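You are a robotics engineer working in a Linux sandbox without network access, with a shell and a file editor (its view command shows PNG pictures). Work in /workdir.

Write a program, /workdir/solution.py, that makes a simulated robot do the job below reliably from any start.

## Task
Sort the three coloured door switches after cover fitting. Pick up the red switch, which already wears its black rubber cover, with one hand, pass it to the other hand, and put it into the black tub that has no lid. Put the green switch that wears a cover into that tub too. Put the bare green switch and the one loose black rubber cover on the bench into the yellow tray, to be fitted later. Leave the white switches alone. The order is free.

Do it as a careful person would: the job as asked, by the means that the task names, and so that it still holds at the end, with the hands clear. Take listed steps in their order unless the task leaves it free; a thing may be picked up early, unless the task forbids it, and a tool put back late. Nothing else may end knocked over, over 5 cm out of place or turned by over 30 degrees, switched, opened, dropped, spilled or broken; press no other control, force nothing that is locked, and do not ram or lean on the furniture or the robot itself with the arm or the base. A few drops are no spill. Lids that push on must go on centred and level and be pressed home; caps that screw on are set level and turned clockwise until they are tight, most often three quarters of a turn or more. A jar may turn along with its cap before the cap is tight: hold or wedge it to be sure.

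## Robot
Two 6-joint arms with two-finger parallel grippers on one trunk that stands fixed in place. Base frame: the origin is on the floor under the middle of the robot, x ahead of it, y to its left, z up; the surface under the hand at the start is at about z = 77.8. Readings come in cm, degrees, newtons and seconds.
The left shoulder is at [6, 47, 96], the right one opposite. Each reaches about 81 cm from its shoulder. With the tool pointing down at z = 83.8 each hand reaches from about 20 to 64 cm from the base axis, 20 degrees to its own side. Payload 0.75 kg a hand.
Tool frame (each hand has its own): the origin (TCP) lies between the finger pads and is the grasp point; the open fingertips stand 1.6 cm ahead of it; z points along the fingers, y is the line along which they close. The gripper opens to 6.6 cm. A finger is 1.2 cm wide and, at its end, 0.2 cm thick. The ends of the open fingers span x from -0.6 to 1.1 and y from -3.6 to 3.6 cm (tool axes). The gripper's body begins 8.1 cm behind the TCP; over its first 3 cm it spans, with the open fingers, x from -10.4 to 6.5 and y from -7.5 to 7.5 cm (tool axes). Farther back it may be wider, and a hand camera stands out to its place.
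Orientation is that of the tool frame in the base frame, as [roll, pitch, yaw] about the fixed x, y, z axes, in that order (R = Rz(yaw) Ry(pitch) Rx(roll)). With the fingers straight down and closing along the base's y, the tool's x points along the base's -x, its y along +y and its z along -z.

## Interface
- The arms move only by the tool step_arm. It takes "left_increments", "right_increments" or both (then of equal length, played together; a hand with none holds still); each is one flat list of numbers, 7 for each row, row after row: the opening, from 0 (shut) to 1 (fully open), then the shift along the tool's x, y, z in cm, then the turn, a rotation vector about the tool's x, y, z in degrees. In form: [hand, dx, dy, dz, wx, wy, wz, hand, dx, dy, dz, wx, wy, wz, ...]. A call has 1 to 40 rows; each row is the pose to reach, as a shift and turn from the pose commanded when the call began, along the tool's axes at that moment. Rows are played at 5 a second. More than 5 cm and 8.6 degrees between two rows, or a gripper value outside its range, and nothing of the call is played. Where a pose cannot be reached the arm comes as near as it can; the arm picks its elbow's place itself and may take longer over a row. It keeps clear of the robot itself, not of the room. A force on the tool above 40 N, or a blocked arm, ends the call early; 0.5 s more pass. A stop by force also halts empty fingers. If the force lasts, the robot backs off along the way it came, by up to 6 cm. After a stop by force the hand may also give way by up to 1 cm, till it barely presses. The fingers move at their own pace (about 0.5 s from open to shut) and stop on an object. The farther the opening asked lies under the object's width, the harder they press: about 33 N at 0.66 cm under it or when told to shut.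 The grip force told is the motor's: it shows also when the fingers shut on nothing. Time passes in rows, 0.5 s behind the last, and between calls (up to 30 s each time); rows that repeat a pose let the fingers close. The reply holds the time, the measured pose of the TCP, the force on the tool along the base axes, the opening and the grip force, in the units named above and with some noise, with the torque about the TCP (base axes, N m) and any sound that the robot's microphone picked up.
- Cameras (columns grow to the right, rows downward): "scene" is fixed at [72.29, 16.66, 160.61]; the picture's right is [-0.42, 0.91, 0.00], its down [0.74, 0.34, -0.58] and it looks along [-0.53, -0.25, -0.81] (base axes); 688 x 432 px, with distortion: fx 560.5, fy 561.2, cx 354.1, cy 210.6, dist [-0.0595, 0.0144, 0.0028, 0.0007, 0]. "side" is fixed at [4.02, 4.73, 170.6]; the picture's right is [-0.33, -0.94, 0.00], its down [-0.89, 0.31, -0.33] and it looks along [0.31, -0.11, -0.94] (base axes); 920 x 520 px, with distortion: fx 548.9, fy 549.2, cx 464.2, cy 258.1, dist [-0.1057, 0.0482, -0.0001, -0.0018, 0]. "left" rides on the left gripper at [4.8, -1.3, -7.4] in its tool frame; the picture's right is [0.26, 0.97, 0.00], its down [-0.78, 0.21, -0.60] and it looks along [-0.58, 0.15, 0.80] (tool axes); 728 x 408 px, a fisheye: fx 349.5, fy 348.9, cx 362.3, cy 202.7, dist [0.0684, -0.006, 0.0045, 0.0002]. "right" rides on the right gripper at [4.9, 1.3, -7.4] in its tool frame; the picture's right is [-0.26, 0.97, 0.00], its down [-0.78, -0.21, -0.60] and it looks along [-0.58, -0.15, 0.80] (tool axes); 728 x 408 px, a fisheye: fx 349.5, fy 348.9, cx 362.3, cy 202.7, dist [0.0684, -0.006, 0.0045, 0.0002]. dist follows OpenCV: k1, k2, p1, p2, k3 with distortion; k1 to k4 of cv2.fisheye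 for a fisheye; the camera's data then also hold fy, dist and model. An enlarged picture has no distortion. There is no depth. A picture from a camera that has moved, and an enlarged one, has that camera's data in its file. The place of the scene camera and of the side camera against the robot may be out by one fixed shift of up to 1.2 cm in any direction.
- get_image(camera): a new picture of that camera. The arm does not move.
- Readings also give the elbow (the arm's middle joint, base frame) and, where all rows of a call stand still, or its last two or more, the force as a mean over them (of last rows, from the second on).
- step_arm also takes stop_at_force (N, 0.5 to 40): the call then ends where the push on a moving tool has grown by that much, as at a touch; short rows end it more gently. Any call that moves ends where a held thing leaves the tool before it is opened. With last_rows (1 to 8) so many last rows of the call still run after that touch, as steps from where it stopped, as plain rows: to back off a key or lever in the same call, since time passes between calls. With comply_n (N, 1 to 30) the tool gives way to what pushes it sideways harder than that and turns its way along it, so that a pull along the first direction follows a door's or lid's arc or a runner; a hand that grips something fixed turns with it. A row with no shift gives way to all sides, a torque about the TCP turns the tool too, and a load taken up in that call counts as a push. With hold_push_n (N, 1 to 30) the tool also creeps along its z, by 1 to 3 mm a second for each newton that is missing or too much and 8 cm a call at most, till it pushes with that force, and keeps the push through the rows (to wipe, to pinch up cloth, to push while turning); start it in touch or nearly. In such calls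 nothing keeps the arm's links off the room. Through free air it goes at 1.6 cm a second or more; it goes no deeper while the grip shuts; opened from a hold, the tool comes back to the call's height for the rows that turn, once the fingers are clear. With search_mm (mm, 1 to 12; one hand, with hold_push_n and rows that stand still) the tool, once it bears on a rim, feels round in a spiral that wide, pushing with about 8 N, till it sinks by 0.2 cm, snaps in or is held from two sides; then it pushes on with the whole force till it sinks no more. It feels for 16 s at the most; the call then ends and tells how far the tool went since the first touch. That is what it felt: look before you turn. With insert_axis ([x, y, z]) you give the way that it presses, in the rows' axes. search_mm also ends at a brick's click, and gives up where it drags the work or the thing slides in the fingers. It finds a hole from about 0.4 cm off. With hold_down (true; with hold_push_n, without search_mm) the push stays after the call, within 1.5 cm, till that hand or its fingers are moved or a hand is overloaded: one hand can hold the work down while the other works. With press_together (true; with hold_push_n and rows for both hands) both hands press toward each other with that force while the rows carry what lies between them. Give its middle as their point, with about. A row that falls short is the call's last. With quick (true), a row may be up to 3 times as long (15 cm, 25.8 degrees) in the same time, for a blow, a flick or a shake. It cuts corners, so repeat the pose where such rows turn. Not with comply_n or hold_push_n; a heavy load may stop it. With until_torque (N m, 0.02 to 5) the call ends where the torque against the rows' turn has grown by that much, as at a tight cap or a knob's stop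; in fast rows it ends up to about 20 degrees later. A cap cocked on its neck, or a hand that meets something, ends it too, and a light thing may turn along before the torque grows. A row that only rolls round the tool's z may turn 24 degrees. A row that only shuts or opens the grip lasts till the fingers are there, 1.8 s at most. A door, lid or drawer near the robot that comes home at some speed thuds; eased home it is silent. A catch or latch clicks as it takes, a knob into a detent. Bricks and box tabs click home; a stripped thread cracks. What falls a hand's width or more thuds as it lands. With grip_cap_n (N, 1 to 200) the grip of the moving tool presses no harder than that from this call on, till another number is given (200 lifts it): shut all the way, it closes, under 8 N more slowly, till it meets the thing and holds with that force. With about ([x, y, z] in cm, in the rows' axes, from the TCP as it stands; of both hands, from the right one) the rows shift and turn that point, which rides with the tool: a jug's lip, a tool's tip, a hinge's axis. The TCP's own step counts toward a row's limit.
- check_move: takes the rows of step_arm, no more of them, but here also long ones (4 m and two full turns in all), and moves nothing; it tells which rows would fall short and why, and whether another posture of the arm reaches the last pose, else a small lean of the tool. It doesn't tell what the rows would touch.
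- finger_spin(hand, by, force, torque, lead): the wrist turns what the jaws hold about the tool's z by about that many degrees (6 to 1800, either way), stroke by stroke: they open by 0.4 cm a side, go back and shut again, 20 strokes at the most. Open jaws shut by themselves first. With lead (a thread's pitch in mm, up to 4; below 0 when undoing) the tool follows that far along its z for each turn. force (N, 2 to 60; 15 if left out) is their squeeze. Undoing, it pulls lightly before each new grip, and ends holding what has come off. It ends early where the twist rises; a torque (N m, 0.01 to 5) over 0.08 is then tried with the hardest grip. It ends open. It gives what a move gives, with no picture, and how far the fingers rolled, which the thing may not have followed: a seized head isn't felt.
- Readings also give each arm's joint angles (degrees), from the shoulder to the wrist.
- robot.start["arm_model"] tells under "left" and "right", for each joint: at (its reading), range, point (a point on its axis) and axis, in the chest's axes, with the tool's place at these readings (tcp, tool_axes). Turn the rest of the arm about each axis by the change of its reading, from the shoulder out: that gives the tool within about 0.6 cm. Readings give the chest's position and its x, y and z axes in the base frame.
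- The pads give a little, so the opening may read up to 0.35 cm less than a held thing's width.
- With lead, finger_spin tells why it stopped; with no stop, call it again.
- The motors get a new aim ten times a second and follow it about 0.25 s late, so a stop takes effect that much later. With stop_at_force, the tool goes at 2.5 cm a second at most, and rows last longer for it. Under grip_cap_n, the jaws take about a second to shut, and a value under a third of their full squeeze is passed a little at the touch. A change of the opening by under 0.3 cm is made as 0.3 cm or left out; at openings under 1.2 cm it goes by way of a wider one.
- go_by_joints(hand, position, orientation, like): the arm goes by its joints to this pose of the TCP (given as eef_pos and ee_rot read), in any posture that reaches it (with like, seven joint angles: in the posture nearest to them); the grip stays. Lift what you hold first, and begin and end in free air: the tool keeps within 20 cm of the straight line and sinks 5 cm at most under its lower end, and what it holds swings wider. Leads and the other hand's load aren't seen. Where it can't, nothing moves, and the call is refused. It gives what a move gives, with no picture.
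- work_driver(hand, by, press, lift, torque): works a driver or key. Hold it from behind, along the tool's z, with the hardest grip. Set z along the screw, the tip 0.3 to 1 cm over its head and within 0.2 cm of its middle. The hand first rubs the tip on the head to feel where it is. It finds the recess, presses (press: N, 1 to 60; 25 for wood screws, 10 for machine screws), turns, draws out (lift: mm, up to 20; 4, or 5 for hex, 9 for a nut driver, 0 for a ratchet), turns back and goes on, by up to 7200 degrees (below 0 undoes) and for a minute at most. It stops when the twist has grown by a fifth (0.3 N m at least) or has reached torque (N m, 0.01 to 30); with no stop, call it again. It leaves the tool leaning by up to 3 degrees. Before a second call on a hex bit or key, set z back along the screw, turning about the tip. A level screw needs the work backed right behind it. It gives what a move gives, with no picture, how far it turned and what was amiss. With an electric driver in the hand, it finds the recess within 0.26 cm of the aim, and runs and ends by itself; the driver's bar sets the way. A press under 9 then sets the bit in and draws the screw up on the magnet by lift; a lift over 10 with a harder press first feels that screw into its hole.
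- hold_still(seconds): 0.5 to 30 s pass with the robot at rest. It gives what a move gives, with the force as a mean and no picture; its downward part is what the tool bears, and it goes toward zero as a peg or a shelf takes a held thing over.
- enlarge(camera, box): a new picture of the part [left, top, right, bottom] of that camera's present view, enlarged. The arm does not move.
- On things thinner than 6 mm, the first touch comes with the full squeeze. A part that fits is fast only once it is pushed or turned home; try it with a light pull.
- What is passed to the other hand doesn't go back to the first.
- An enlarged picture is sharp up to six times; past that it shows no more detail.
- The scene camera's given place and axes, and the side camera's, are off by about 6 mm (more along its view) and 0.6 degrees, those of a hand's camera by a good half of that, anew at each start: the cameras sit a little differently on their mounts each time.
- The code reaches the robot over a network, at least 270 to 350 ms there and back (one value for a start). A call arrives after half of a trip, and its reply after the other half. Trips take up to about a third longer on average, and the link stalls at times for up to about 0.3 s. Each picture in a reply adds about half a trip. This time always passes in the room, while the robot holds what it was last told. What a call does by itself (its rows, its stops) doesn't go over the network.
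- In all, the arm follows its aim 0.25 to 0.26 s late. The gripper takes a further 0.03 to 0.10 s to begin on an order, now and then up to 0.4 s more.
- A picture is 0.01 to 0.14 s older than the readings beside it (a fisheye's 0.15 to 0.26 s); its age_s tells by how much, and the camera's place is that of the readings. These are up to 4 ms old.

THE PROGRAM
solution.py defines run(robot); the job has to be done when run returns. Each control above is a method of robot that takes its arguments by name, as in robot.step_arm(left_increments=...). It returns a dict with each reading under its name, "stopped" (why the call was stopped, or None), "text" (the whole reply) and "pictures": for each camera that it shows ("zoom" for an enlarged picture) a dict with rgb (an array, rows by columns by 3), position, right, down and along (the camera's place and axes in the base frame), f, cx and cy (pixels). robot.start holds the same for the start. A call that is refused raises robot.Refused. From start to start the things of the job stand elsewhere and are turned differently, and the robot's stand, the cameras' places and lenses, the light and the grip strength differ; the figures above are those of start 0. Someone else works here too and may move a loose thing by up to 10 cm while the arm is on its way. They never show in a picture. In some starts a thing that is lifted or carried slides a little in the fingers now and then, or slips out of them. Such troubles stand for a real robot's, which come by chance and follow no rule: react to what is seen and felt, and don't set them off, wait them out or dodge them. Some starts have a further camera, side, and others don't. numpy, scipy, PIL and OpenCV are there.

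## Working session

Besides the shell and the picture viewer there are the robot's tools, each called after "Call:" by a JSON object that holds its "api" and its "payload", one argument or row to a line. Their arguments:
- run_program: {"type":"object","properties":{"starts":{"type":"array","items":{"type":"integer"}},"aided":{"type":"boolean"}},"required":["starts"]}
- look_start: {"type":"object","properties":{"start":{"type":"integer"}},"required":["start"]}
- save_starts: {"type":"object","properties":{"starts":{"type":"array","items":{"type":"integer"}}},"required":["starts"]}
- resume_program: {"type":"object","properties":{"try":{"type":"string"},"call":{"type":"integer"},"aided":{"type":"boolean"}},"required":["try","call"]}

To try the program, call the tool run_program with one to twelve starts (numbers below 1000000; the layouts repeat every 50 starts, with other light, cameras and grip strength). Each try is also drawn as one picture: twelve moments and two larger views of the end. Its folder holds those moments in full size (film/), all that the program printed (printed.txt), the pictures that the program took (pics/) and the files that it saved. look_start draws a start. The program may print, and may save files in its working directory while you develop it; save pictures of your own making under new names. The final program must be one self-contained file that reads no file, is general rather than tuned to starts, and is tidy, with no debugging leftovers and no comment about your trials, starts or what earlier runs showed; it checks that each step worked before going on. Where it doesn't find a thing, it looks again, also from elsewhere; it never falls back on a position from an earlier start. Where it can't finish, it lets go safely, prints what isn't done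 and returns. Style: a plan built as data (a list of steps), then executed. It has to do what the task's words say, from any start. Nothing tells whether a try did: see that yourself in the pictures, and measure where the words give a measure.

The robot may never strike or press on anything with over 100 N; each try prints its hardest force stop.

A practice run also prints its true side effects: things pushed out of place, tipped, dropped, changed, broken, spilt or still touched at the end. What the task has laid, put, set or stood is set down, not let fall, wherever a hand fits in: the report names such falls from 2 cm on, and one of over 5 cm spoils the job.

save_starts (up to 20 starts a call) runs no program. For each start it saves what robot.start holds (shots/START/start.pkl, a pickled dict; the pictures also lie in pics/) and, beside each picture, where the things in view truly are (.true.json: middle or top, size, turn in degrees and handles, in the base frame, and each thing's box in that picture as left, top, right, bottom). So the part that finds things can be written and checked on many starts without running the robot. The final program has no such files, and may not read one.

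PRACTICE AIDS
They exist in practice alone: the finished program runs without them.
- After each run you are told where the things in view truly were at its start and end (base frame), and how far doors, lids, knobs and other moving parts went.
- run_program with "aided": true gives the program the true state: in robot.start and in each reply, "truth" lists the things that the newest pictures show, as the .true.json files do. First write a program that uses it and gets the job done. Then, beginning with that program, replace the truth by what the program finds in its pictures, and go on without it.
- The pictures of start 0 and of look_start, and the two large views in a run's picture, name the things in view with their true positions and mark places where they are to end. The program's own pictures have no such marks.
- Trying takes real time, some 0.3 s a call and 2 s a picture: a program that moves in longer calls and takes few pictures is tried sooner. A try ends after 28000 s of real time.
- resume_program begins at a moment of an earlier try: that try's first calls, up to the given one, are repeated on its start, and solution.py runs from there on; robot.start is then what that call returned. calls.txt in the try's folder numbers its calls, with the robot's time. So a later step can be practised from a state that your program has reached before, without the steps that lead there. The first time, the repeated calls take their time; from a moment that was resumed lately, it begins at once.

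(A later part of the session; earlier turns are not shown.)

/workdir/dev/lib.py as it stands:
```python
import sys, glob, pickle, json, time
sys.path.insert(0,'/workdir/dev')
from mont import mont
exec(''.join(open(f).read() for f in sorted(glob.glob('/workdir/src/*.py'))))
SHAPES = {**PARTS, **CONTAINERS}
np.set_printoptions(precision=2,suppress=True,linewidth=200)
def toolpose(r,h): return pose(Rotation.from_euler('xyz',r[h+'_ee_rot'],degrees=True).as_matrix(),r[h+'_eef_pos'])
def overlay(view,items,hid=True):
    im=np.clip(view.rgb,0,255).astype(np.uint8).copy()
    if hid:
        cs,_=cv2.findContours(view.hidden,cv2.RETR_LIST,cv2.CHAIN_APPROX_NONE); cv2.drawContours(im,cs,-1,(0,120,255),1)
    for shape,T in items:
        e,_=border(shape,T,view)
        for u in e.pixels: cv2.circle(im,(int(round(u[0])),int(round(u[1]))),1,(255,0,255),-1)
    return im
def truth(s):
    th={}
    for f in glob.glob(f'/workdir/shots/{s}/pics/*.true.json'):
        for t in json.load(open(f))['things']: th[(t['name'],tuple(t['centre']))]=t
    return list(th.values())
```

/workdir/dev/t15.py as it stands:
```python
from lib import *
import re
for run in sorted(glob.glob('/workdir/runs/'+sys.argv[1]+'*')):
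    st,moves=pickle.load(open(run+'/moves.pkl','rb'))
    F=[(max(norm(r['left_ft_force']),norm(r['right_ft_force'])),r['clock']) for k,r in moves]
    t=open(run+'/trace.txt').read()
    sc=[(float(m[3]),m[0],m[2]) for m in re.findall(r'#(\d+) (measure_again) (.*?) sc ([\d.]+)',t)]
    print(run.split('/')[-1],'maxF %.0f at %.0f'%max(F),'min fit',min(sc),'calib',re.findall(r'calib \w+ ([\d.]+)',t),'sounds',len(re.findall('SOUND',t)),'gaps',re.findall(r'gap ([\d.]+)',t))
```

Call:
{"api": "run_program", "payload": {
  "starts": [3525,2616,4434,4838,1707,3828,4232,1909,3727,1808]
}}

```text
start 3525: the program ran to its end; ended at 364 s after 186 calls; force stops 0; side effects: none; picture: runs/018_start3525/film.png
truly, at the start (base frame, cm): red master switch middle [36.1, -18.4, 78.9], turned -90.0 degrees; upper black tub middle [45.5, 0.9, 81.1], turned -90.0 degrees; green master switch middle [45.1, -16.4, 78.9], turned -90.0 degrees; green master switch middle [31.2, 10.6, 78.6], turned -90.0 degrees; yellow rework tray middle [39.1, 30.9, 80.0], turned 49.0 degrees; rubber cover middle [30.0, 0.6, 78.6], turned -90.0 degrees; cover's boot middle [33.4, -17.0, 78.9], slid to 0.0 (shut 0.0, open 0.4); rubber cover middle [34.4, -18.4, 78.9], turned -90.0 degrees; cover's boot middle [42.4, -15.0, 78.9], slid to 0.0 (shut 0.0, open 0.4); rubber cover middle [43.4, -16.4, 78.9], turned -90.0 degrees; switch plunger middle [29.3, 12.0, 78.7], slid to 0.0 (shut 0.0, open 0.8); cover's boot middle [30.0, 2.0, 79.6], slid to 0.0 (shut 0.0, open 0.4); bare door switch middle [58.3, -27.1, 78.8], turned 70.0 degrees; switch plunger middle [56.5, -32.6, 78.9], slid to 0.0 (shut 0.0, open 0.8); bare door switch middle [59.9, -28.8, 80.8], turned 90.0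 degrees; bare door switch middle [55.4, -36.9, 79.8], turned -52.0 degrees
truly, at the end (base frame, cm): red master switch middle [45.2, 3.3, 80.4], turned -37.0 degrees; upper black tub middle [45.4, 0.9, 81.1], turned -90.0 degrees; green master switch middle [43.2, 1.4, 79.2], turned -96.0 degrees; green master switch middle [38.2, 28.7, 79.0], turned 26.0 degrees; yellow rework tray middle [39.2, 30.8, 80.0], turned 49.0 degrees; rubber cover middle [41.5, 33.5, 79.0], turned -26.0 degrees; cover's boot middle [40.2, 34.1, 80.0], slid to 0.0 (shut 0.0, open 0.4); switch plunger middle [37.8, 26.3, 79.1], slid to 0.0 (shut 0.0, open 0.8); bare door switch middle [55.4, -36.9, 79.8], turned -52.0 degrees; switch plunger middle [56.5, -32.6, 78.9], slid to 0.0 (shut 0.0, open 0.8); bare door switch middle [57.5, -35.2, 78.8], turned 169.0 degrees; bare door switch middle [58.7, -31.8, 78.8], turned 75.0 degrees; bare door switch middle [59.2, -33.1, 80.2], turned -103.0 degrees; bare door switch middle [59.9, -28.8, 80.8], turned 90.0 degrees; bare door switch middle [59.8, -40.1, 80.5], turned -63.0 degrees; bare door switch middle [58.3, -27.1, 78.8], turned 70.0 degrees
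truly, parts that move: cover's boot slides from 0 (shut) to 4 (open) mm: 0 at the start, 0 to 0.2 on the way, 0 at the end; switch plunger slides from 0 (shut) to 8 (open) mm: 0 at the start, 0 to 0.1 on the way, 0 at the end
357.1 All four parts are sorted.

start 2616: the program ran to its end; ended at 379 s after 195 calls; force stops 0; side effects: none; picture: runs/018_start2616/film.png
truly, at the start (base frame, cm): red master switch middle [36.1, -13.4, 78.9], turned -90.0 degrees; upper black tub middle [45.5, 5.9, 81.1], turned -90.0 degrees; green master switch middle [45.1, -11.4, 78.9], turned -90.0 degrees; green master switch middle [31.2, 15.6, 78.6], turned -90.0 degrees; yellow rework tray middle [33.3, 30.4, 80.0], turned -135.0 degrees; rubber cover middle [30.0, 5.6, 78.6], turned -90.0 degrees; cover's boot middle [33.4, -12.0, 78.9], slid to 0.0 (shut 0.0, open 0.4); rubber cover middle [34.4, -13.4, 78.9], turned -90.0 degrees; cover's boot middle [42.4, -10.0, 78.9], slid to 0.0 (shut 0.0, open 0.4); rubber cover middle [43.4, -11.4, 78.9], turned -90.0 degrees; switch plunger middle [29.3, 17.0, 78.7], slid to 0.0 (shut 0.0, open 0.8); cover's boot middle [30.0, 7.0, 79.6], slid to 0.0 (shut 0.0, open 0.4); bare door switch middle [58.3, -22.1, 78.8], turned 70.0 degrees; bare door switch middle [65.3, 9.0, 78.8], turned 7.0 degrees; switch plunger middle [64.2, 6.9, 78.9], slid to 0.0 (shut 0.0, open 0.8); bare door switch middle [59.9, -23.8, 80.8], turned 90.0 degrees
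truly, at the end (base frame, cm): red master switch middle [46.3, 7.6, 79.1], turned -37.0 degrees; upper black tub middle [45.5, 5.5, 81.1], turned -89.0 degrees; green master switch middle [41.2, 6.5, 79.0], turned 86.0 degrees; green master switch middle [31.1, 28.3, 79.0], turned -60.0 degrees; yellow rework tray middle [33.3, 30.4, 80.0], turned -135.0 degrees; rubber cover middle [35.3, 31.4, 79.0], turned -64.0 degrees; cover's boot middle [34.7, 32.6, 80.0], slid to 0.0 (shut 0.0, open 0.4); switch plunger middle [28.7, 28.5, 79.1], slid to 0.0 (shut 0.0, open 0.8); bare door switch middle [55.4, -31.9, 79.8], turned -52.0 degrees; switch plunger middle [56.5, -27.6, 78.9], slid to 0.0 (shut 0.0, open 0.8); bare door switch middle [57.5, -30.2, 78.8], turned 169.0 degrees; switch plunger middle [60.5, -31.6, 81.1], slid to 0.01 (shut 0.0, open 0.8); bare door switch middle [58.7, -26.8, 78.8], turned 75.0 degrees; bare door switch middle [59.8, -35.1, 80.5], turned -63.0 degrees; switch plunger middle [59.9, -36.9, 79.7], slid to 0.0 (shut 0.0, open 0.8); bare door switch middle [62.2, -33.7, 81.1], turned -64.0 degrees
truly, parts that move: cover's boot slides from 0 (shut) to 4 (open) mm: 0 at the start, 0 to 0 on the way, 0 at the end; switch plunger slides from 0 (shut) to 8 (open) mm: 0 at the start, 0 to 0.1 on the way, 0 at the end
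373.6 All four parts are sorted.

start 4434: the program ran to its end; ended at 394 s after 191 calls; force stops 0; side effects: none; picture: runs/018_start4434/film.png
truly, at the start (base frame, cm): red master switch middle [36.1, -13.4, 78.9], turned -90.0 degrees; upper black tub middle [45.5, 5.9, 81.1], turned -90.0 degrees; green master switch middle [45.1, -11.4, 78.9], turned -90.0 degrees; green master switch middle [31.2, 15.6, 78.6], turned -90.0 degrees; yellow rework tray middle [41.0, 32.7, 80.0], turned 147.0 degrees; rubber cover middle [30.0, 5.6, 78.6], turned -90.0 degrees; cover's boot middle [33.4, -12.0, 78.9], slid to 0.0 (shut 0.0, open 0.4); rubber cover middle [34.4, -13.4, 78.9], turned -90.0 degrees; cover's boot middle [42.4, -10.0, 78.9], slid to 0.0 (shut 0.0, open 0.4); cover's boot middle [30.0, 7.0, 79.6], slid to 0.0 (shut 0.0, open 0.4); rubber cover middle [43.4, -11.4, 78.9], turned -90.0 degrees; switch plunger middle [29.3, 17.0, 78.7], slid to 0.0 (shut 0.0, open 0.8); bare door switch middle [58.3, -22.1, 78.8], turned 70.0 degrees; switch plunger middle [56.5, -27.6, 78.9], slid to 0.0 (shut 0.0, open 0.8); bare door switch middle [59.9, -23.8, 80.8], turned 90.0 degrees; bare door switch middle [55.4, -31.9, 79.8], turned -52.0 degrees
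truly, at the end (base frame, cm): red master switch middle [46.3, 8.0, 79.0], turned -69.0 degrees; upper black tub middle [45.4, 5.8, 81.1], turned -90.0 degrees; green master switch middle [41.3, 6.8, 79.2], turned 91.0 degrees; green master switch middle [38.6, 33.3, 79.0], turned -70.0 degrees; yellow rework tray middle [41.2, 32.6, 80.0], turned 147.0 degrees; rubber cover middle [43.8, 30.7, 79.0], turned -90.0 degrees; switch plunger middle [36.3, 33.9, 79.1], slid to 0.0 (shut 0.0, open 0.8); cover's boot middle [43.8, 32.1, 80.0], slid to 0.0 (shut 0.0, open 0.4); bare door switch middle [55.4, -31.9, 79.8], turned -52.0 degrees; switch plunger middle [56.5, -27.6, 78.9], slid to 0.0 (shut 0.0, open 0.8); switch plunger middle [59.8, -33.3, 81.0], slid to 0.0 (shut 0.0, open 0.8); bare door switch middle [57.5, -30.2, 78.8], turned 169.0 degrees; switch plunger middle [58.5, -32.4, 78.9], slid to 0.0 (shut 0.0, open 0.8); switch plunger middle [60.5, -31.6, 81.1], slid to 0.01 (shut 0.0, open 0.8); bare door switch middle [58.7, -26.8, 78.8], turned 75.0 degrees; bare door switch middle [59.8, -35.1, 80.5], turned -63.0 degrees
truly, parts that move: cover's boot slides from 0 (shut) to 4 (open) mm: 0 at the start, 0 to 0 on the way, 0 at the end; switch plunger slides from 0 (shut) to 8 (open) mm: 0 at the start, 0 to 0.1 on the way, 0.1 at the end
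387.7 All four parts are sorted.

start 4838: the program ran to its end; ended at 360 s after 192 calls; force stops 0; side effects: none; picture: runs/018_start4838/film.png
truly, at the start (base frame, cm): red master switch middle [41.1, -18.4, 78.9], turned -90.0 degrees; upper black tub middle [50.5, 0.9, 81.1], turned -90.0 degrees; green master switch middle [50.1, -16.4, 78.9], turned -90.0 degrees; green master switch middle [36.2, 10.6, 78.6], turned -90.0 degrees; yellow rework tray middle [41.3, 28.9, 80.0], turned -92.0 degrees; rubber cover middle [35.0, 0.6, 78.6], turned -90.0 degrees; cover's boot middle [38.4, -17.0, 78.9], slid to 0.0 (shut 0.0, open 0.4); rubber cover middle [39.4, -18.4, 78.9], turned -90.0 degrees; cover's boot middle [35.0, 2.0, 79.6], slid to 0.0 (shut 0.0, open 0.4); switch plunger middle [34.3, 12.0, 78.7], slid to 0.0 (shut 0.0, open 0.8); cover's boot middle [47.4, -15.0, 78.9], slid to 0.0 (shut 0.0, open 0.4); rubber cover middle [48.4, -16.4, 78.9], turned -90.0 degrees; bare door switch middle [63.3, -27.1, 78.8], turned 70.0 degrees; bare door switch middle [64.9, -28.7, 80.8], turned 90.0 degrees; bare door switch middle [66.2, -24.7, 78.8], turned -75.0 degrees; bare door switch middle [63.7, -31.7, 78.8], turned 75.0 degrees
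truly, at the end (base frame, cm): red master switch middle [51.5, 5.8, 80.5], turned -19.0 degrees; upper black tub middle [50.3, 0.8, 81.1], turned -90.0 degrees; green master switch middle [45.8, 2.6, 79.2], turned 88.0 degrees; green master switch middle [40.7, 26.0, 79.0], turned -91.0 degrees; yellow rework tray middle [40.9, 28.8, 80.0], turned -92.0 degrees; rubber cover middle [40.9, 32.2, 79.0], turned -175.0 degrees; cover's boot middle [42.2, 32.3, 80.0], slid to 0.0 (shut 0.0, open 0.4); switch plunger middle [38.8, 27.4, 79.1], slid to 0.0 (shut 0.0, open 0.8); bare door switch middle [60.4, -36.8, 79.8], turned -52.0 degrees; bare door switch middle [62.5, -35.1, 78.8], turned 169.0 degrees; bare door switch middle [63.7, -31.7, 78.8], turned 75.0 degrees; bare door switch middle [64.9, -28.7, 80.8], turned 90.0 degrees; bare door switch middle [64.2, -33.1, 80.2], turned -103.0 degrees; bare door switch middle [63.3, -27.1, 78.8], turned 70.0 degrees; bare door switch middle [64.8, -40.1, 80.5], turned -63.0 degrees; bare door switch middle [67.2, -38.7, 81.1], turned -64.0 degrees
truly, parts that move: cover's boot slides from 0 (shut) to 4 (open) mm: 0 at the start, 0 to 0.3 on the way, 0 at the end; switch plunger slides from 0 (shut) to 8 (open) mm: 0 at the start, 0 to 0.1 on the way, 0 at the end
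353.8 All four parts are sorted.

start 1707: the program ran to its end; ended at 374 s after 186 calls; force stops 0; side effects: none; picture: runs/018_start1707/film.png
truly, at the start (base frame, cm): red master switch middle [36.1, -18.4, 78.9], turned -90.0 degrees; upper black tub middle [45.5, 0.9, 81.1], turned -90.0 degrees; green master switch middle [45.1, -16.4, 78.9], turned -90.0 degrees; green master switch middle [31.2, 10.6, 78.6], turned -90.0 degrees; yellow rework tray middle [41.3, 31.3, 80.0], turned -66.0 degrees; rubber cover middle [30.0, 0.6, 78.6], turned -90.0 degrees; switch plunger middle [29.3, 12.0, 78.7], slid to 0.0 (shut 0.0, open 0.8); cover's boot middle [30.0, 2.0, 79.6], slid to 0.0 (shut 0.0, open 0.4); cover's boot middle [33.4, -17.0, 78.9], slid to 0.0 (shut 0.0, open 0.4); rubber cover middle [34.4, -18.4, 78.9], turned -90.0 degrees; cover's boot middle [42.4, -15.0, 78.9], slid to 0.0 (shut 0.0, open 0.4); rubber cover middle [43.4, -16.4, 78.9], turned -90.0 degrees; bare door switch middle [65.3, 4.0, 78.8], turned 7.0 degrees; switch plunger middle [64.2, 1.9, 78.9], slid to 0.0 (shut 0.0, open 0.8); rubber cover middle [64.9, 38.9, 79.2], turned -140.0 degrees; covered door switch middle [63.8, 40.2, 78.9], turned -140.0 degrees
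truly, at the end (base frame, cm): red master switch middle [47.9, 5.4, 80.4], turned -27.0 degrees; upper black tub middle [45.0, 0.9, 81.1], turned -91.0 degrees; green master switch middle [44.0, 0.6, 79.3], turned -90.0 degrees; green master switch middle [42.4, 28.0, 79.0], turned -88.0 degrees; yellow rework tray middle [41.2, 31.4, 80.0], turned -65.0 degrees; rubber cover middle [40.4, 34.3, 79.0], turned -151.0 degrees; cover's boot middle [41.6, 35.0, 80.0], slid to 0.0 (shut 0.0, open 0.4); switch plunger middle [40.4, 29.3, 79.1], slid to 0.0 (shut 0.0, open 0.8); bare door switch middle [55.4, -36.9, 79.8], turned -52.0 degrees; switch plunger middle [56.5, -32.6, 78.9], slid to 0.0 (shut 0.0, open 0.8); bare door switch middle [57.5, -35.2, 78.8], turned 169.0 degrees; bare door switch middle [58.7, -31.8, 78.8], turned 75.0 degrees; switch plunger middle [59.8, -38.3, 81.0], slid to 0.0 (shut 0.0, open 0.8); switch plunger middle [60.5, -36.6, 81.1], slid to 0.01 (shut 0.0, open 0.8); switch plunger middle [58.5, -37.4, 78.9], slid to 0.0 (shut 0.0, open 0.8); bare door switch middle [59.9, -28.8, 80.8], turned 90.0 degrees
truly, parts that move: switch plunger slides from 0 (shut) to 8 (open) mm: 0 at the start, 0 to 0.1 on the way, 0 at the end; cover's boot slides from 0 (shut) to 4 (open) mm: 0 at the start, 0 to 0.2 on the way, 0 at the end
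367.5 All four parts are sorted.

start 3828: the program ran to its end; ended at 351 s after 186 calls; force stops 0; side effects: none; picture: runs/018_start3828/film.png
truly, at the start (base frame, cm): red master switch middle [36.1, -23.4, 78.9], turned -90.0 degrees; upper black tub middle [45.5, -4.1, 81.1], turned -90.0 degrees; green master switch middle [45.1, -21.4, 78.9], turned -90.0 degrees; green master switch middle [31.2, 5.6, 78.6], turned -90.0 degrees; yellow rework tray middle [41.9, 25.7, 80.0], turned -80.0 degrees; rubber cover middle [30.0, -4.4, 78.6], turned -90.0 degrees; cover's boot middle [33.4, -22.0, 78.9], slid to 0.0 (shut 0.0, open 0.4); rubber cover middle [34.4, -23.4, 78.9], turned -90.0 degrees; cover's boot middle [42.4, -20.0, 78.9], slid to 0.0 (shut 0.0, open 0.4); rubber cover middle [43.4, -21.4, 78.9], turned -90.0 degrees; switch plunger middle [29.3, 7.0, 78.7], slid to 0.0 (shut 0.0, open 0.8); cover's boot middle [30.0, -3.0, 79.6], slid to 0.0 (shut 0.0, open 0.4); bare door switch middle [58.3, -32.1, 78.8], turned 70.0 degrees; bare door switch middle [59.9, -33.7, 80.8], turned 90.0 degrees; switch plunger middle [56.5, -37.6, 78.9], slid to 0.0 (shut 0.0, open 0.8); bare door switch middle [61.2, -29.7, 78.8], turned -75.0 degrees
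truly, at the end (base frame, cm): red master switch middle [47.0, -2.9, 79.2], turned -67.0 degrees; upper black tub middle [45.6, -4.1, 81.1], turned -90.0 degrees; green master switch middle [43.8, -3.8, 79.2], turned -91.0 degrees; green master switch middle [41.3, 22.4, 79.0], turned -101.0 degrees; yellow rework tray middle [41.7, 25.8, 80.0], turned -80.0 degrees; rubber cover middle [42.0, 28.5, 79.0], turned 172.0 degrees; cover's boot middle [43.4, 28.4, 80.0], slid to 0.0 (shut 0.0, open 0.4); switch plunger middle [39.6, 24.1, 79.1], slid to 0.0 (shut 0.0, open 0.8); bare door switch middle [55.4, -41.8, 79.8], turned -52.0 degrees; switch plunger middle [56.5, -37.6, 78.9], slid to 0.0 (shut 0.0, open 0.8); bare door switch middle [58.7, -36.7, 78.8], turned 75.0 degrees; bare door switch middle [59.9, -33.7, 80.8], turned 90.0 degrees; bare door switch middle [58.3, -32.1, 78.8], turned 70.0 degrees; bare door switch middle [57.5, -40.1, 78.8], turned 169.0 degrees; bare door switch middle [59.2, -38.1, 80.2], turned -103.0 degrees; bare door switch middle [61.0, -37.9, 81.3], turned 101.0 degrees
truly, parts that move: cover's boot slides from 0 (shut) to 4 (open) mm: 0 at the start, 0 to 0 on the way, 0 at the end; switch plunger slides from 0 (shut) to 8 (open) mm: 0 at the start, 0 to 0.1 on the way, 0 at the end
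345.4 All four parts are sorted.

start 4232: the program ran to its end; ended at 540 s after 257 calls; force stops 0; side effects: none; picture: runs/018_start4232/film.png
truly, at the start (base frame, cm): red master switch middle [36.1, -13.4, 78.9], turned -90.0 degrees; upper black tub middle [45.5, 5.9, 81.1], turned -90.0 degrees; green master switch middle [45.1, -11.4, 78.9], turned -90.0 degrees; green master switch middle [31.2, 15.6, 78.6], turned -90.0 degrees; yellow rework tray middle [40.8, 31.4, 80.0], turned 8.0 degrees; rubber cover middle [30.0, 5.6, 78.6], turned -90.0 degrees; cover's boot middle [33.4, -12.0, 78.9], slid to 0.0 (shut 0.0, open 0.4); rubber cover middle [34.4, -13.4, 78.9], turned -90.0 degrees; cover's boot middle [42.4, -10.0, 78.9], slid to 0.0 (shut 0.0, open 0.4); rubber cover middle [43.4, -11.4, 78.9], turned -90.0 degrees; switch plunger middle [29.3, 17.0, 78.7], slid to 0.0 (shut 0.0, open 0.8); cover's boot middle [30.0, 7.0, 79.6], slid to 0.0 (shut 0.0, open 0.4); bare door switch middle [58.3, -22.1, 78.8], turned 70.0 degrees; bare door switch middle [59.9, -23.7, 80.8], turned 90.0 degrees; switch plunger middle [56.5, -27.6, 78.9], slid to 0.0 (shut 0.0, open 0.8); switch plunger middle [53.5, -31.3, 78.6], slid to 0.01 (shut 0.0, open 0.8)
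truly, at the end (base frame, cm): red master switch middle [47.3, 9.0, 79.0], turned -71.0 degrees; upper black tub middle [45.4, 5.8, 81.1], turned -90.0 degrees; green master switch middle [40.2, 5.7, 79.2], turned 95.0 degrees; green master switch middle [37.8, 32.3, 79.0], turned 175.0 degrees; yellow rework tray middle [40.7, 31.5, 80.0], turned 8.0 degrees; rubber cover middle [45.1, 34.7, 79.0], turned -87.0 degrees; switch plunger middle [39.4, 34.1, 79.1], slid to 0.0 (shut 0.0, open 0.8); cover's boot middle [45.0, 36.1, 80.0], slid to 0.0 (shut 0.0, open 0.4); bare door switch middle [55.4, -31.8, 79.8], turned -52.0 degrees; bare door switch middle [57.5, -30.1, 78.8], turned 169.0 degrees; cover's boot middle [47.4, 8.5, 82.0], slid to 0.0 (shut 0.0, open 0.4); bare door switch middle [59.8, -35.1, 80.5], turned -63.0 degrees; bare door switch middle [58.7, -26.7, 78.8], turned 75.0 degrees; bare door switch middle [62.2, -33.7, 81.1], turned -64.0 degrees; bare door switch middle [62.1, -32.8, 83.2], turned 157.0 degrees; bare door switch middle [59.2, -28.1, 80.2], turned -103.0 degrees
truly, parts that move: cover's boot slides from 0 (shut) to 4 (open) mm: 0 at the start, 0 to 0 on the way, 0 at the end; switch plunger slides from 0 (shut) to 8 (open) mm: 0 at the start, 0 to 0.1 on the way, 0 at the end
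538.5 All four parts are sorted.

start 1909: the program ran to its end; ended at 374 s after 183 calls; force stops 0; side effects: none; picture: runs/018_start1909/film.png
truly, at the start (base frame, cm): red master switch middle [36.1, -18.4, 78.9], turned -90.0 degrees; upper black tub middle [45.5, 0.9, 81.1], turned -90.0 degrees; green master switch middle [45.1, -16.4, 78.9], turned -90.0 degrees; green master switch middle [31.2, 10.6, 78.6], turned -90.0 degrees; yellow rework tray middle [43.8, 28.2, 80.2], turned -173.0 degrees; rubber cover middle [30.0, 0.6, 78.6], turned -90.0 degrees; switch plunger middle [29.3, 12.0, 78.7], slid to 0.0 (shut 0.0, open 0.8); cover's boot middle [30.0, 2.0, 79.6], slid to 0.0 (shut 0.0, open 0.4); cover's boot middle [33.4, -17.0, 78.9], slid to 0.0 (shut 0.0, open 0.4); rubber cover middle [34.4, -18.4, 78.9], turned -90.0 degrees; cover's boot middle [42.4, -15.0, 78.9], slid to 0.0 (shut 0.0, open 0.4); rubber cover middle [43.4, -16.4, 78.9], turned -90.0 degrees; bare door switch middle [58.3, -27.1, 78.8], turned 70.0 degrees; bare door switch middle [59.9, -28.7, 80.8], turned 90.0 degrees; bare door switch middle [55.4, -36.8, 79.8], turned -52.0 degrees; bare door switch middle [58.7, -31.7, 78.8], turned 75.0 degrees
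truly, at the end (base frame, cm): red master switch middle [46.3, 5.5, 80.3], turned -23.0 degrees; upper black tub middle [45.5, 0.9, 81.1], turned -90.0 degrees; green master switch middle [41.5, 0.3, 79.2], turned -179.0 degrees; green master switch middle [47.3, 27.7, 79.1], turned -2.0 degrees; yellow rework tray middle [44.0, 28.0, 80.2], turned -173.0 degrees; rubber cover middle [41.2, 27.8, 79.0], turned -96.0 degrees; cover's boot middle [41.3, 29.2, 80.1], slid to 0.0 (shut 0.0, open 0.4); switch plunger middle [45.8, 25.8, 79.3], slid to 0.0 (shut 0.0, open 0.8); bare door switch middle [55.4, -36.8, 79.8], turned -52.0 degrees; bare door switch middle [57.5, -35.1, 78.8], turned 169.0 degrees; bare door switch middle [58.7, -31.7, 78.8], turned 75.0 degrees; bare door switch middle [59.2, -33.1, 80.2], turned -103.0 degrees; bare door switch middle [59.9, -28.7, 80.8], turned 90.0 degrees; bare door switch middle [59.8, -40.1, 80.5], turned -63.0 degrees; bare door switch middle [58.3, -27.1, 78.8], turned 70.0 degrees; bare door switch middle [62.1, -37.8, 83.2], turned 157.0 degrees
truly, parts that move: switch plunger slides from 0 (shut) to 8 (open) mm: 0 at the start, 0 to 0.1 on the way, 0 at the end; cover's boot slides from 0 (shut) to 4 (open) mm: 0 at the start, 0 to 0.2 on the way, 0 at the end
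368.0 All four parts are sorted.

start 3727: the program ran to its end; ended at 400 s after 198 calls; force stops 0; side effects: none; picture: runs/018_start3727/film.png
truly, at the start (base frame, cm): red master switch middle [41.1, -18.4, 78.9], turned -90.0 degrees; upper black tub middle [50.5, 0.9, 81.1], turned -90.0 degrees; green master switch middle [50.1, -16.4, 78.9], turned -90.0 degrees; green master switch middle [36.2, 10.6, 78.6], turned -90.0 degrees; yellow rework tray middle [41.8, 26.7, 80.0], turned 22.0 degrees; rubber cover middle [35.0, 0.6, 78.6], turned -90.0 degrees; switch plunger middle [34.3, 12.0, 78.7], slid to 0.0 (shut 0.0, open 0.8); cover's boot middle [35.0, 2.0, 79.6], slid to 0.0 (shut 0.0, open 0.4); cover's boot middle [38.4, -17.0, 78.9], slid to 0.0 (shut 0.0, open 0.4); rubber cover middle [39.4, -18.4, 78.9], turned -90.0 degrees; cover's boot middle [47.4, -15.0, 78.9], slid to 0.0 (shut 0.0, open 0.4); rubber cover middle [48.4, -16.4, 78.9], turned -90.0 degrees; bare door switch middle [70.3, 4.0, 78.8], turned 7.0 degrees
truly, at the end (base frame, cm): red master switch middle [49.7, 0.3, 80.6], turned -17.0 degrees; upper black tub middle [50.0, 0.2, 81.1], turned -87.0 degrees; green master switch middle [45.1, -0.1, 79.0], turned 94.0 degrees; green master switch middle [39.3, 25.9, 79.0], turned -149.0 degrees; yellow rework tray middle [42.1, 26.8, 80.0], turned 21.0 degrees; rubber cover middle [45.0, 26.8, 79.0], turned -29.0 degrees; switch plunger middle [39.5, 28.3, 79.1], slid to 0.0 (shut 0.0, open 0.8); cover's boot middle [43.8, 27.5, 80.0], slid to 0.0 (shut 0.0, open 0.4); bare door switch middle [60.4, -36.8, 79.8], turned -52.0 degrees; switch plunger middle [61.5, -32.6, 78.9], slid to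 0.0 (shut 0.0, open 0.8); bare door switch middle [62.5, -35.1, 78.8], turned 169.0 degrees; bare door switch middle [63.7, -31.7, 78.8], turned 75.0 degrees; switch plunger middle [65.5, -36.6, 81.1], slid to 0.01 (shut 0.0, open 0.8); bare door switch middle [64.9, -28.7, 80.8], turned 90.0 degrees; bare door switch middle [64.2, -33.1, 80.2], turned -103.0 degrees; bare door switch middle [63.3, -27.1, 78.8], turned 70.0 degrees
truly, parts that move: switch plunger slides from 0 (shut) to 8 (open) mm: 0 at the start, 0 to 0.1 on the way, 0.1 at the end; cover's boot slides from 0 (shut) to 4 (open) mm: 0 at the start, 0 to 0.3 on the way, 0 at the end
393.3 All four parts are sorted.

start 1808: the program ran to its end; ended at 390 s after 199 calls; force stops 0; side effects: none; picture: runs/018_start1808/film.png
truly, at the start (base frame, cm): red master switch middle [36.1, -13.4, 78.9], turned -90.0 degrees; upper black tub middle [45.5, 5.9, 81.1], turned -90.0 degrees; green master switch middle [45.1, -11.4, 78.9], turned -90.0 degrees; green master switch middle [31.2, 15.6, 78.6], turned -90.0 degrees; yellow rework tray middle [40.2, 29.9, 80.0], turned -24.0 degrees; rubber cover middle [30.0, 5.6, 78.6], turned -90.0 degrees; cover's boot middle [33.4, -12.0, 78.9], slid to 0.0 (shut 0.0, open 0.4); rubber cover middle [34.4, -13.4, 78.9], turned -90.0 degrees; cover's boot middle [42.4, -10.0, 78.9], slid to 0.0 (shut 0.0, open 0.4); rubber cover middle [43.4, -11.4, 78.9], turned -90.0 degrees; cover's boot middle [30.0, 7.0, 79.6], slid to 0.0 (shut 0.0, open 0.4); switch plunger middle [29.3, 17.0, 78.7], slid to 0.0 (shut 0.0, open 0.8); bare door switch middle [58.3, -22.1, 78.8], turned 70.0 degrees; bare door switch middle [59.9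, -23.7, 80.8], turned 90.0 degrees; switch plunger middle [56.5, -27.6, 78.9], slid to 0.0 (shut 0.0, open 0.8); bare door switch middle [61.2, -19.7, 78.8], turned -75.0 degrees
truly, at the end (base frame, cm): red master switch middle [47.0, 8.2, 79.0], turned -65.0 degrees; upper black tub middle [45.6, 5.7, 81.1], turned -90.0 degrees; green master switch middle [40.5, 5.8, 79.2], turned 123.0 degrees; green master switch middle [43.3, 28.2, 79.0], turned -34.0 degrees; yellow rework tray middle [40.5, 29.7, 80.0], turned -24.0 degrees; rubber cover middle [37.5, 30.8, 79.0], turned -118.0 degrees; cover's boot middle [38.2, 32.0, 80.0], slid to 0.0 (shut 0.0, open 0.4); switch plunger middle [41.1, 27.3, 79.1], slid to 0.0 (shut 0.0, open 0.8); bare door switch middle [55.4, -31.8, 79.8], turned -52.0 degrees; switch plunger middle [56.5, -27.6, 78.9], slid to 0.0 (shut 0.0, open 0.8); bare door switch middle [57.5, -30.1, 78.8], turned 169.0 degrees; switch plunger middle [60.5, -31.6, 81.1], slid to 0.01 (shut 0.0, open 0.8); bare door switch middle [58.7, -26.7, 78.8], turned 75.0 degrees; bare door switch middle [59.8, -35.1, 80.5], turned -63.0 degrees; cover's boot middle [47.2, 7.7, 82.0], slid to 0.0 (shut 0.0, open 0.4); switch plunger middle [59.9, -36.9, 79.7], slid to 0.0 (shut 0.0, open 0.8)
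truly, parts that move: cover's boot slides from 0 (shut) to 4 (open) mm: 0 at the start, 0 to 0 on the way, 0 at the end; switch plunger slides from 0 (shut) to 8 (open) mm: 0 at the start, 0 to 0.1 on the way, 0 at the end
383.4 All four parts are sorted.
```

```bash
cd /workdir && python3 dev/t15.py 018; grep -n '=====\|measure_lying\|measure_container' runs/018_start4232/trace.txt | cut -c1-150
```

```text
018_start1707 maxF 27 at 217 min fit (0.71, '14', 'bare green switch') calib ['0.93', '0.88'] sounds 1 gaps ['2.4', '2.4', '1.8', '2.2']
018_start1808 maxF 29 at 228 min fit (0.68, '50', 'covered green switch') calib ['0.87', '0.90'] sounds 0 gaps ['2.8', '2.7', '1.3', '2.9']
018_start1909 maxF 27 at 225 min fit (0.74, '46', 'covered green switch') calib ['0.79', '0.88'] sounds 1 gaps ['2.7', '2.9', '1.8', '2.7']
018_start2616 maxF 35 at 224 min fit (0.67, '12', 'bare green switch') calib ['0.87', '0.91'] sounds 0 gaps ['2.3', '2.5', '1.7', '2.9']
018_start3525 maxF 27 at 202 min fit (0.7, '11', 'bare green switch') calib ['0.84', '0.90'] sounds 1 gaps ['2.4', '2.4', '1.4', '2.1']
018_start3727 maxF 33 at 368 min fit (0.68, '69', 'red switch') calib ['0.80', '0.89'] sounds 0 gaps ['2.6', '2.1', '1.5', '1.9']
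018_start3828 maxF 28 at 320 min fit (0.62, '63', 'red switch') calib ['0.89', '0.93'] sounds 0 gaps ['2.7', '3.0', '1.8', '1.6']
018_start4232 maxF 29 at 349 min fit (0.66, '88', 'red switch') calib ['0.88', '0.90'] sounds 0 gaps ['2.6', '2.5', '1.2', '2.8']
018_start4434 maxF 25 at 362 min fit (0.61, '12', 'bare green switch') calib ['0.85', '0.87'] sounds 0 gaps ['2.3', '2.6', '1.8', '3.1']
018_start4838 maxF 37 at 327 min fit (0.72, '64', 'red switch') calib ['0.83', '0.85'] sounds 1 gaps ['2.8', '2.3', '1.9', '2.4']
2:[   0.0] ===== prepare
7:[  14.6] ===== pick bare green switch tray
8:[  14.6]    #1 measure_container tub sc 0.90 seen 1.00 at [47.25  5.14 81.22] x [1.   0.01 0.01] y [-0.01  1.   -0.  ]
9:[  14.6]    #2 measure_container tray sc 0.90 seen 0.42 at [42.71 30.87 80.04] x [0.99 0.14 0.  ] y [-0.14  0.99  0.  ]
10:[  14.6]    #3 measure_container tray sc 0.00 seen 0.00 at [44.5  32.5  80.05] x [0.98 0.17 0.  ] y [-0.17  0.98  0.  ]
11:[  24.6]    #4 measure_container tray sc 0.80 seen 0.40 at [43.   33.86 80.05] x [0.99 0.13 0.  ] y [-0.13  0.99  0.  ]
12:[  34.5]    #5 measure_container tray sc 0.00 seen 0.42 at [ 47.04 -43.44  80.05] x [-0.87  0.5  -0.  ] y [-0.5  -0.87 -0.  ]
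13:[  40.6]    #6 measure_container tray sc 0.86 seen 0.94 at [41.9  32.04 80.74] x [0.99 0.11 0.02] y [-0.11  0.99  0.01]
14:[  40.6]    #7 measure_lying bare green switch sc 0.84 seen 1.00 at [32.21 15.09 78.67] x [ 0.    1.   -0.01] y [-1.    0.    0.09]
15:[  40.6]    #8 measure_lying covered green switch sc 0.14 seen 1.00 at [32.99 15.36 79.01] x [0.02 1.   0.02] y [ 1.   -0.02 -0.08]
16:[  47.1]    #9 measure_lying bare green switch sc 0.78 seen 1.00 at [31.32 16.3  78.67] x [0.04 1.   0.04] y [-1.    0.03  0.06]
17:[  47.1]    #10 measure_lying covered green switch sc 0.20 seen 1.00 at [32.26 17.82 80.43] x [-0.16  0.24 -0.96] y [0.05 0.97 0.24]
30:[  71.5] ===== put bare green switch tray
32:[  80.0]    #18 measure_container tray sc 0.93 seen 0.30 at [42.59 30.93 80.04] x [0.99 0.16 0.  ] y [-0.16  0.99  0.  ]
33:[  80.0]    #19 measure_container tray sc 0.19 seen 0.16 at [41.63 32.13 80.05] x [0.31 0.95 0.  ] y [-0.95  0.31  0.  ]
34:[  89.5]    #20 measure_container tray sc 0.90 seen 0.42 at [42.7  30.87 80.04] x [0.99 0.14 0.  ] y [-0.14  0.99  0.  ]
35:[  89.5]    #21 measure_container tray sc 0.00 seen 0.00 at [44.   32.5  80.05] x [0.98 0.17 0.  ] y [-0.17  0.98  0.  ]
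36:[  95.6]    #22 measure_container tray sc 0.56 seen 0.65 at [41.66 34.13 80.04] x [ 1.    0.   -0.01] y [-0.  1. -0.]
44:[ 118.3] ===== inspect bare green switch tray
45:[ 133.3]    #24 measure_container tray sc 0.90 seen 0.42 at [42.65 30.83 80.04] x [0.99 0.14 0.  ] y [-0.14  0.99  0.  ]
46:[ 133.3]    #25 measure_container tray sc 0.00 seen 0.00 at [44.5  32.   80.05] x [1. 0. 0.] y [0. 1. 0.]
48:[ 133.3] ===== pick loose cover tray
50:[ 133.3]    #28 measure_container tray sc 0.90 seen 0.42 at [42.65 30.83 80.04] x [0.99 0.14 0.  ] y [-0.14  0.99  0.  ]
51:[ 133.3]    #29 measure_container tray sc 0.00 seen 0.00 at [44.5  32.   80.05] x [1. 0. 0.] y [0. 1. 0.]
52:[ 144.4]    #30 measure_container tray sc 0.81 seen 0.39 at [42.99 33.81 80.05] x [-0.99 -0.13 -0.  ] y [ 0.13 -0.99 -0.  ]
53:[ 152.8]    #31 measure_container tray sc 0.00 seen 0.43 at [ 46.96 -43.58  80.05] x [-0.87  0.5   0.  ] y [-0.5  -0.87  0.  ]
54:[ 159.0]    #32 measure_container tray sc 0.82 seen 0.96 at [41.9  32.04 80.76] x [0.99 0.11 0.02] y [-0.11  0.99  0.01]
55:[ 159.0]    #33 measure_lying loose cover sc 0.91 seen 0.99 at [31.44  4.93 78.85] x [-0.    1.    0.01] y [-0.05 -0.01  1.  ]
56:[ 165.3]    #34 measure_lying loose cover sc 0.99 seen 1.00 at [30.8   5.98 78.84] x [0.04 1.   0.02] y [ 0.   -0.02  1.  ]
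70:[ 193.6] ===== put loose cover tray
72:[ 200.9]    #42 measure_container tray sc 0.89 seen 0.38 at [42.65 30.83 80.04] x [0.99 0.14 0.  ] y [-0.14  0.99  0.  ]
73:[ 200.9]    #43 measure_container tray sc 0.00 seen 0.00 at [41.61 31.21 80.05] x [1. 0. 0.] y [-0.  1. -0.]
74:[ 210.6]    #44 measure_container tray sc 0.90 seen 0.42 at [42.65 30.83 80.04] x [0.99 0.14 0.  ] y [-0.14  0.99  0.  ]
75:[ 210.6]    #45 measure_container tray sc 0.00 seen 0.00 at [44.   32.5  80.05] x [0.98 0.17 0.  ] y [-0.17  0.98  0.  ]
76:[ 216.7]    #46 measure_container tray sc 0.54 seen 0.64 at [41.57 34.21 80.03] x [ 1.   -0.02 -0.  ] y [ 0.02  1.   -0.  ]
84:[ 239.8] ===== inspect loose cover tray
85:[ 255.0]    #48 measure_container tray sc 0.91 seen 0.42 at [42.6  30.98 80.04] x [0.99 0.14 0.  ] y [-0.14  0.99  0.  ]
86:[ 255.0]    #49 measure_container tray sc 0.00 seen 0.00 at [44.5  32.5  80.05] x [1. 0. 0.] y [0. 1. 0.]
90:[ 263.6]    #53 measure_lying loose cover sc 0.64 seen 1.00 at [45.52 35.76 78.87] x [0.   1.   0.03] y [ 0.01 -0.03  1.  ]
91:[ 263.6] ===== pick covered green switch tub
93:[ 268.6]    #55 measure_container tray sc 0.91 seen 0.42 at [42.6  30.98 80.04] x [0.99 0.14 0.  ] y [-0.14  0.99  0.  ]
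94:[ 268.6]    #56 measure_container tray sc 0.00 seen 0.00 at [44.   32.5  80.05] x [0.98 0.17 0.  ] y [-0.17  0.98  0.  ]
95:[ 276.0]    #57 measure_container tray sc 0.81 seen 0.39 at [42.9  33.96 80.05] x [0.99 0.13 0.  ] y [-0.13  0.99  0.  ]
96:[ 284.3]    #58 measure_container tray sc 0.00 seen 0.42 at [ 47.49 -44.01  80.05] x [-0.87  0.5   0.  ] y [-0.5  -0.87  0.  ]
97:[ 290.6]    #59 measure_container tray sc 0.80 seen 0.93 at [41.84 32.14 80.71] x [-0.99 -0.11 -0.02] y [ 0.11 -0.99 -0.01]
98:[ 290.6]    #60 measure_lying covered green switch sc 0.00 seen 0.00 at [42.08 30.85 78.91] x [-0.26  0.97 -0.  ] y [0.97 0.26 0.  ]
99:[ 290.6]    #61 measure_lying covered green switch sc 0.91 seen 0.94 at [ 46.13 -12.52  78.93] x [ 0.01  1.   -0.01] y [-1.    0.01 -0.  ]
100:[ 305.0]    #62 measure_lying covered green switch sc 0.80 seen 1.00 at [ 43.82 -10.52  78.92] x [0.08 1.   0.01] y [-1.    0.08  0.03]
113:[ 328.6] ===== put covered green switch tub
123:[ 365.2] ===== inspect covered green switch tub
126:[ 378.2] ===== pick red switch tub
128:[ 378.2]    #75 measure_container tray sc 0.91 seen 0.42 at [42.59 30.98 80.04] x [0.99 0.14 0.  ] y [-0.14  0.99  0.  ]
129:[ 378.2]    #76 measure_container tray sc 0.00 seen 0.00 at [44.5  32.5  80.05] x [1. 0. 0.] y [0. 1. 0.]
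130:[ 385.3]    #77 measure_container tray sc 0.83 seen 0.39 at [42.98 34.02 80.05] x [0.99 0.13 0.  ] y [-0.13  0.99  0.  ]
131:[ 395.5]    #78 measure_container tray sc 0.00 seen 0.42 at [ 47.01 -43.48  80.05] x [-0.87  0.5  -0.  ] y [-0.5  -0.87 -0.  ]
132:[ 401.7]    #79 measure_container tray sc 0.80 seen 0.93 at [41.87 32.15 80.74] x [0.99 0.11 0.02] y [-0.11  0.99  0.01]
133:[ 401.7]    #80 measure_lying red switch sc 0.89 seen 0.95 at [ 36.92 -14.46  78.93] x [ 0.01  1.   -0.01] y [-1.    0.01 -0.  ]
134:[ 414.8]    #81 measure_lying red switch sc 0.80 seen 1.00 at [ 34.74 -12.47  78.92] x [0.09 1.   0.01] y [-1.    0.09  0.03]
148:[ 438.6] ===== hand_over red switch tub
161:[ 485.0] ===== put red switch tub
171:[ 513.4] ===== inspect red switch tub
174:[ 523.4] ===== inspect bare green switch tray
175:[ 523.4]    #98 measure_container tray sc 0.91 seen 0.42 at [42.59 30.98 80.04] x [0.99 0.14 0.  ] y [-0.14  0.99  0.  ]
176:[ 523.4]    #99 measure_container tray sc 0.00 seen 0.00 at [44.5  32.5  80.05] x [1. 0. 0.] y [0. 1. 0.]
178:[ 523.4] ===== inspect loose cover tray
179:[ 523.4]    #101 measure_container tray sc 0.91 seen 0.42 at [42.59 30.98 80.04] x [0.99 0.14 0.  ] y [-0.14  0.99  0.  ]
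180:[ 523.4]    #102 measure_container tray sc 0.00 seen 0.00 at [44.5  32.5  80.05] x [1. 0. 0.] y [0. 1. 0.]
184:[ 533.5]    #106 measure_lying loose cover sc 0.75 seen 1.00 at [45.65 35.83 78.88] x [-0.    1.    0.04] y [ 0.01 -0.04  1.  ]
185:[ 533.5] ===== inspect covered green switch tub
188:[ 538.5] ===== clear_hands
```

```bash
cd /workdir; ls; wc -l src/*.py; cat dev/build.sh
```

```text
dev
pics
runs
shots
solution.py
src
src_before_tidy
start0
view
  251 src/a_geometry.py
  405 src/b_vision.py
  274 src/c_robot.py
  192 src/d_planning.py
  397 src/e_job.py
 1519 total
#!/bin/sh
cd /workdir
if [ "$1" = final ]; then cat src/*.py > solution.py
elif [ "$1" = faults ]; then cat src/*.py dev/tail.py dev/faults.py > solution.py; echo "_P_DROP, _P_MOVE, _P_SLIDE, _P_NOSIDE, _SEED = $2" >> solution.py
else cat src/*.py dev/tail.py > solution.py; fi
python3 -m pyflakes solution.py 2>/dev/null; python3 -c "import solution" && wc -l solution.py; rm -rf __pycache__
```

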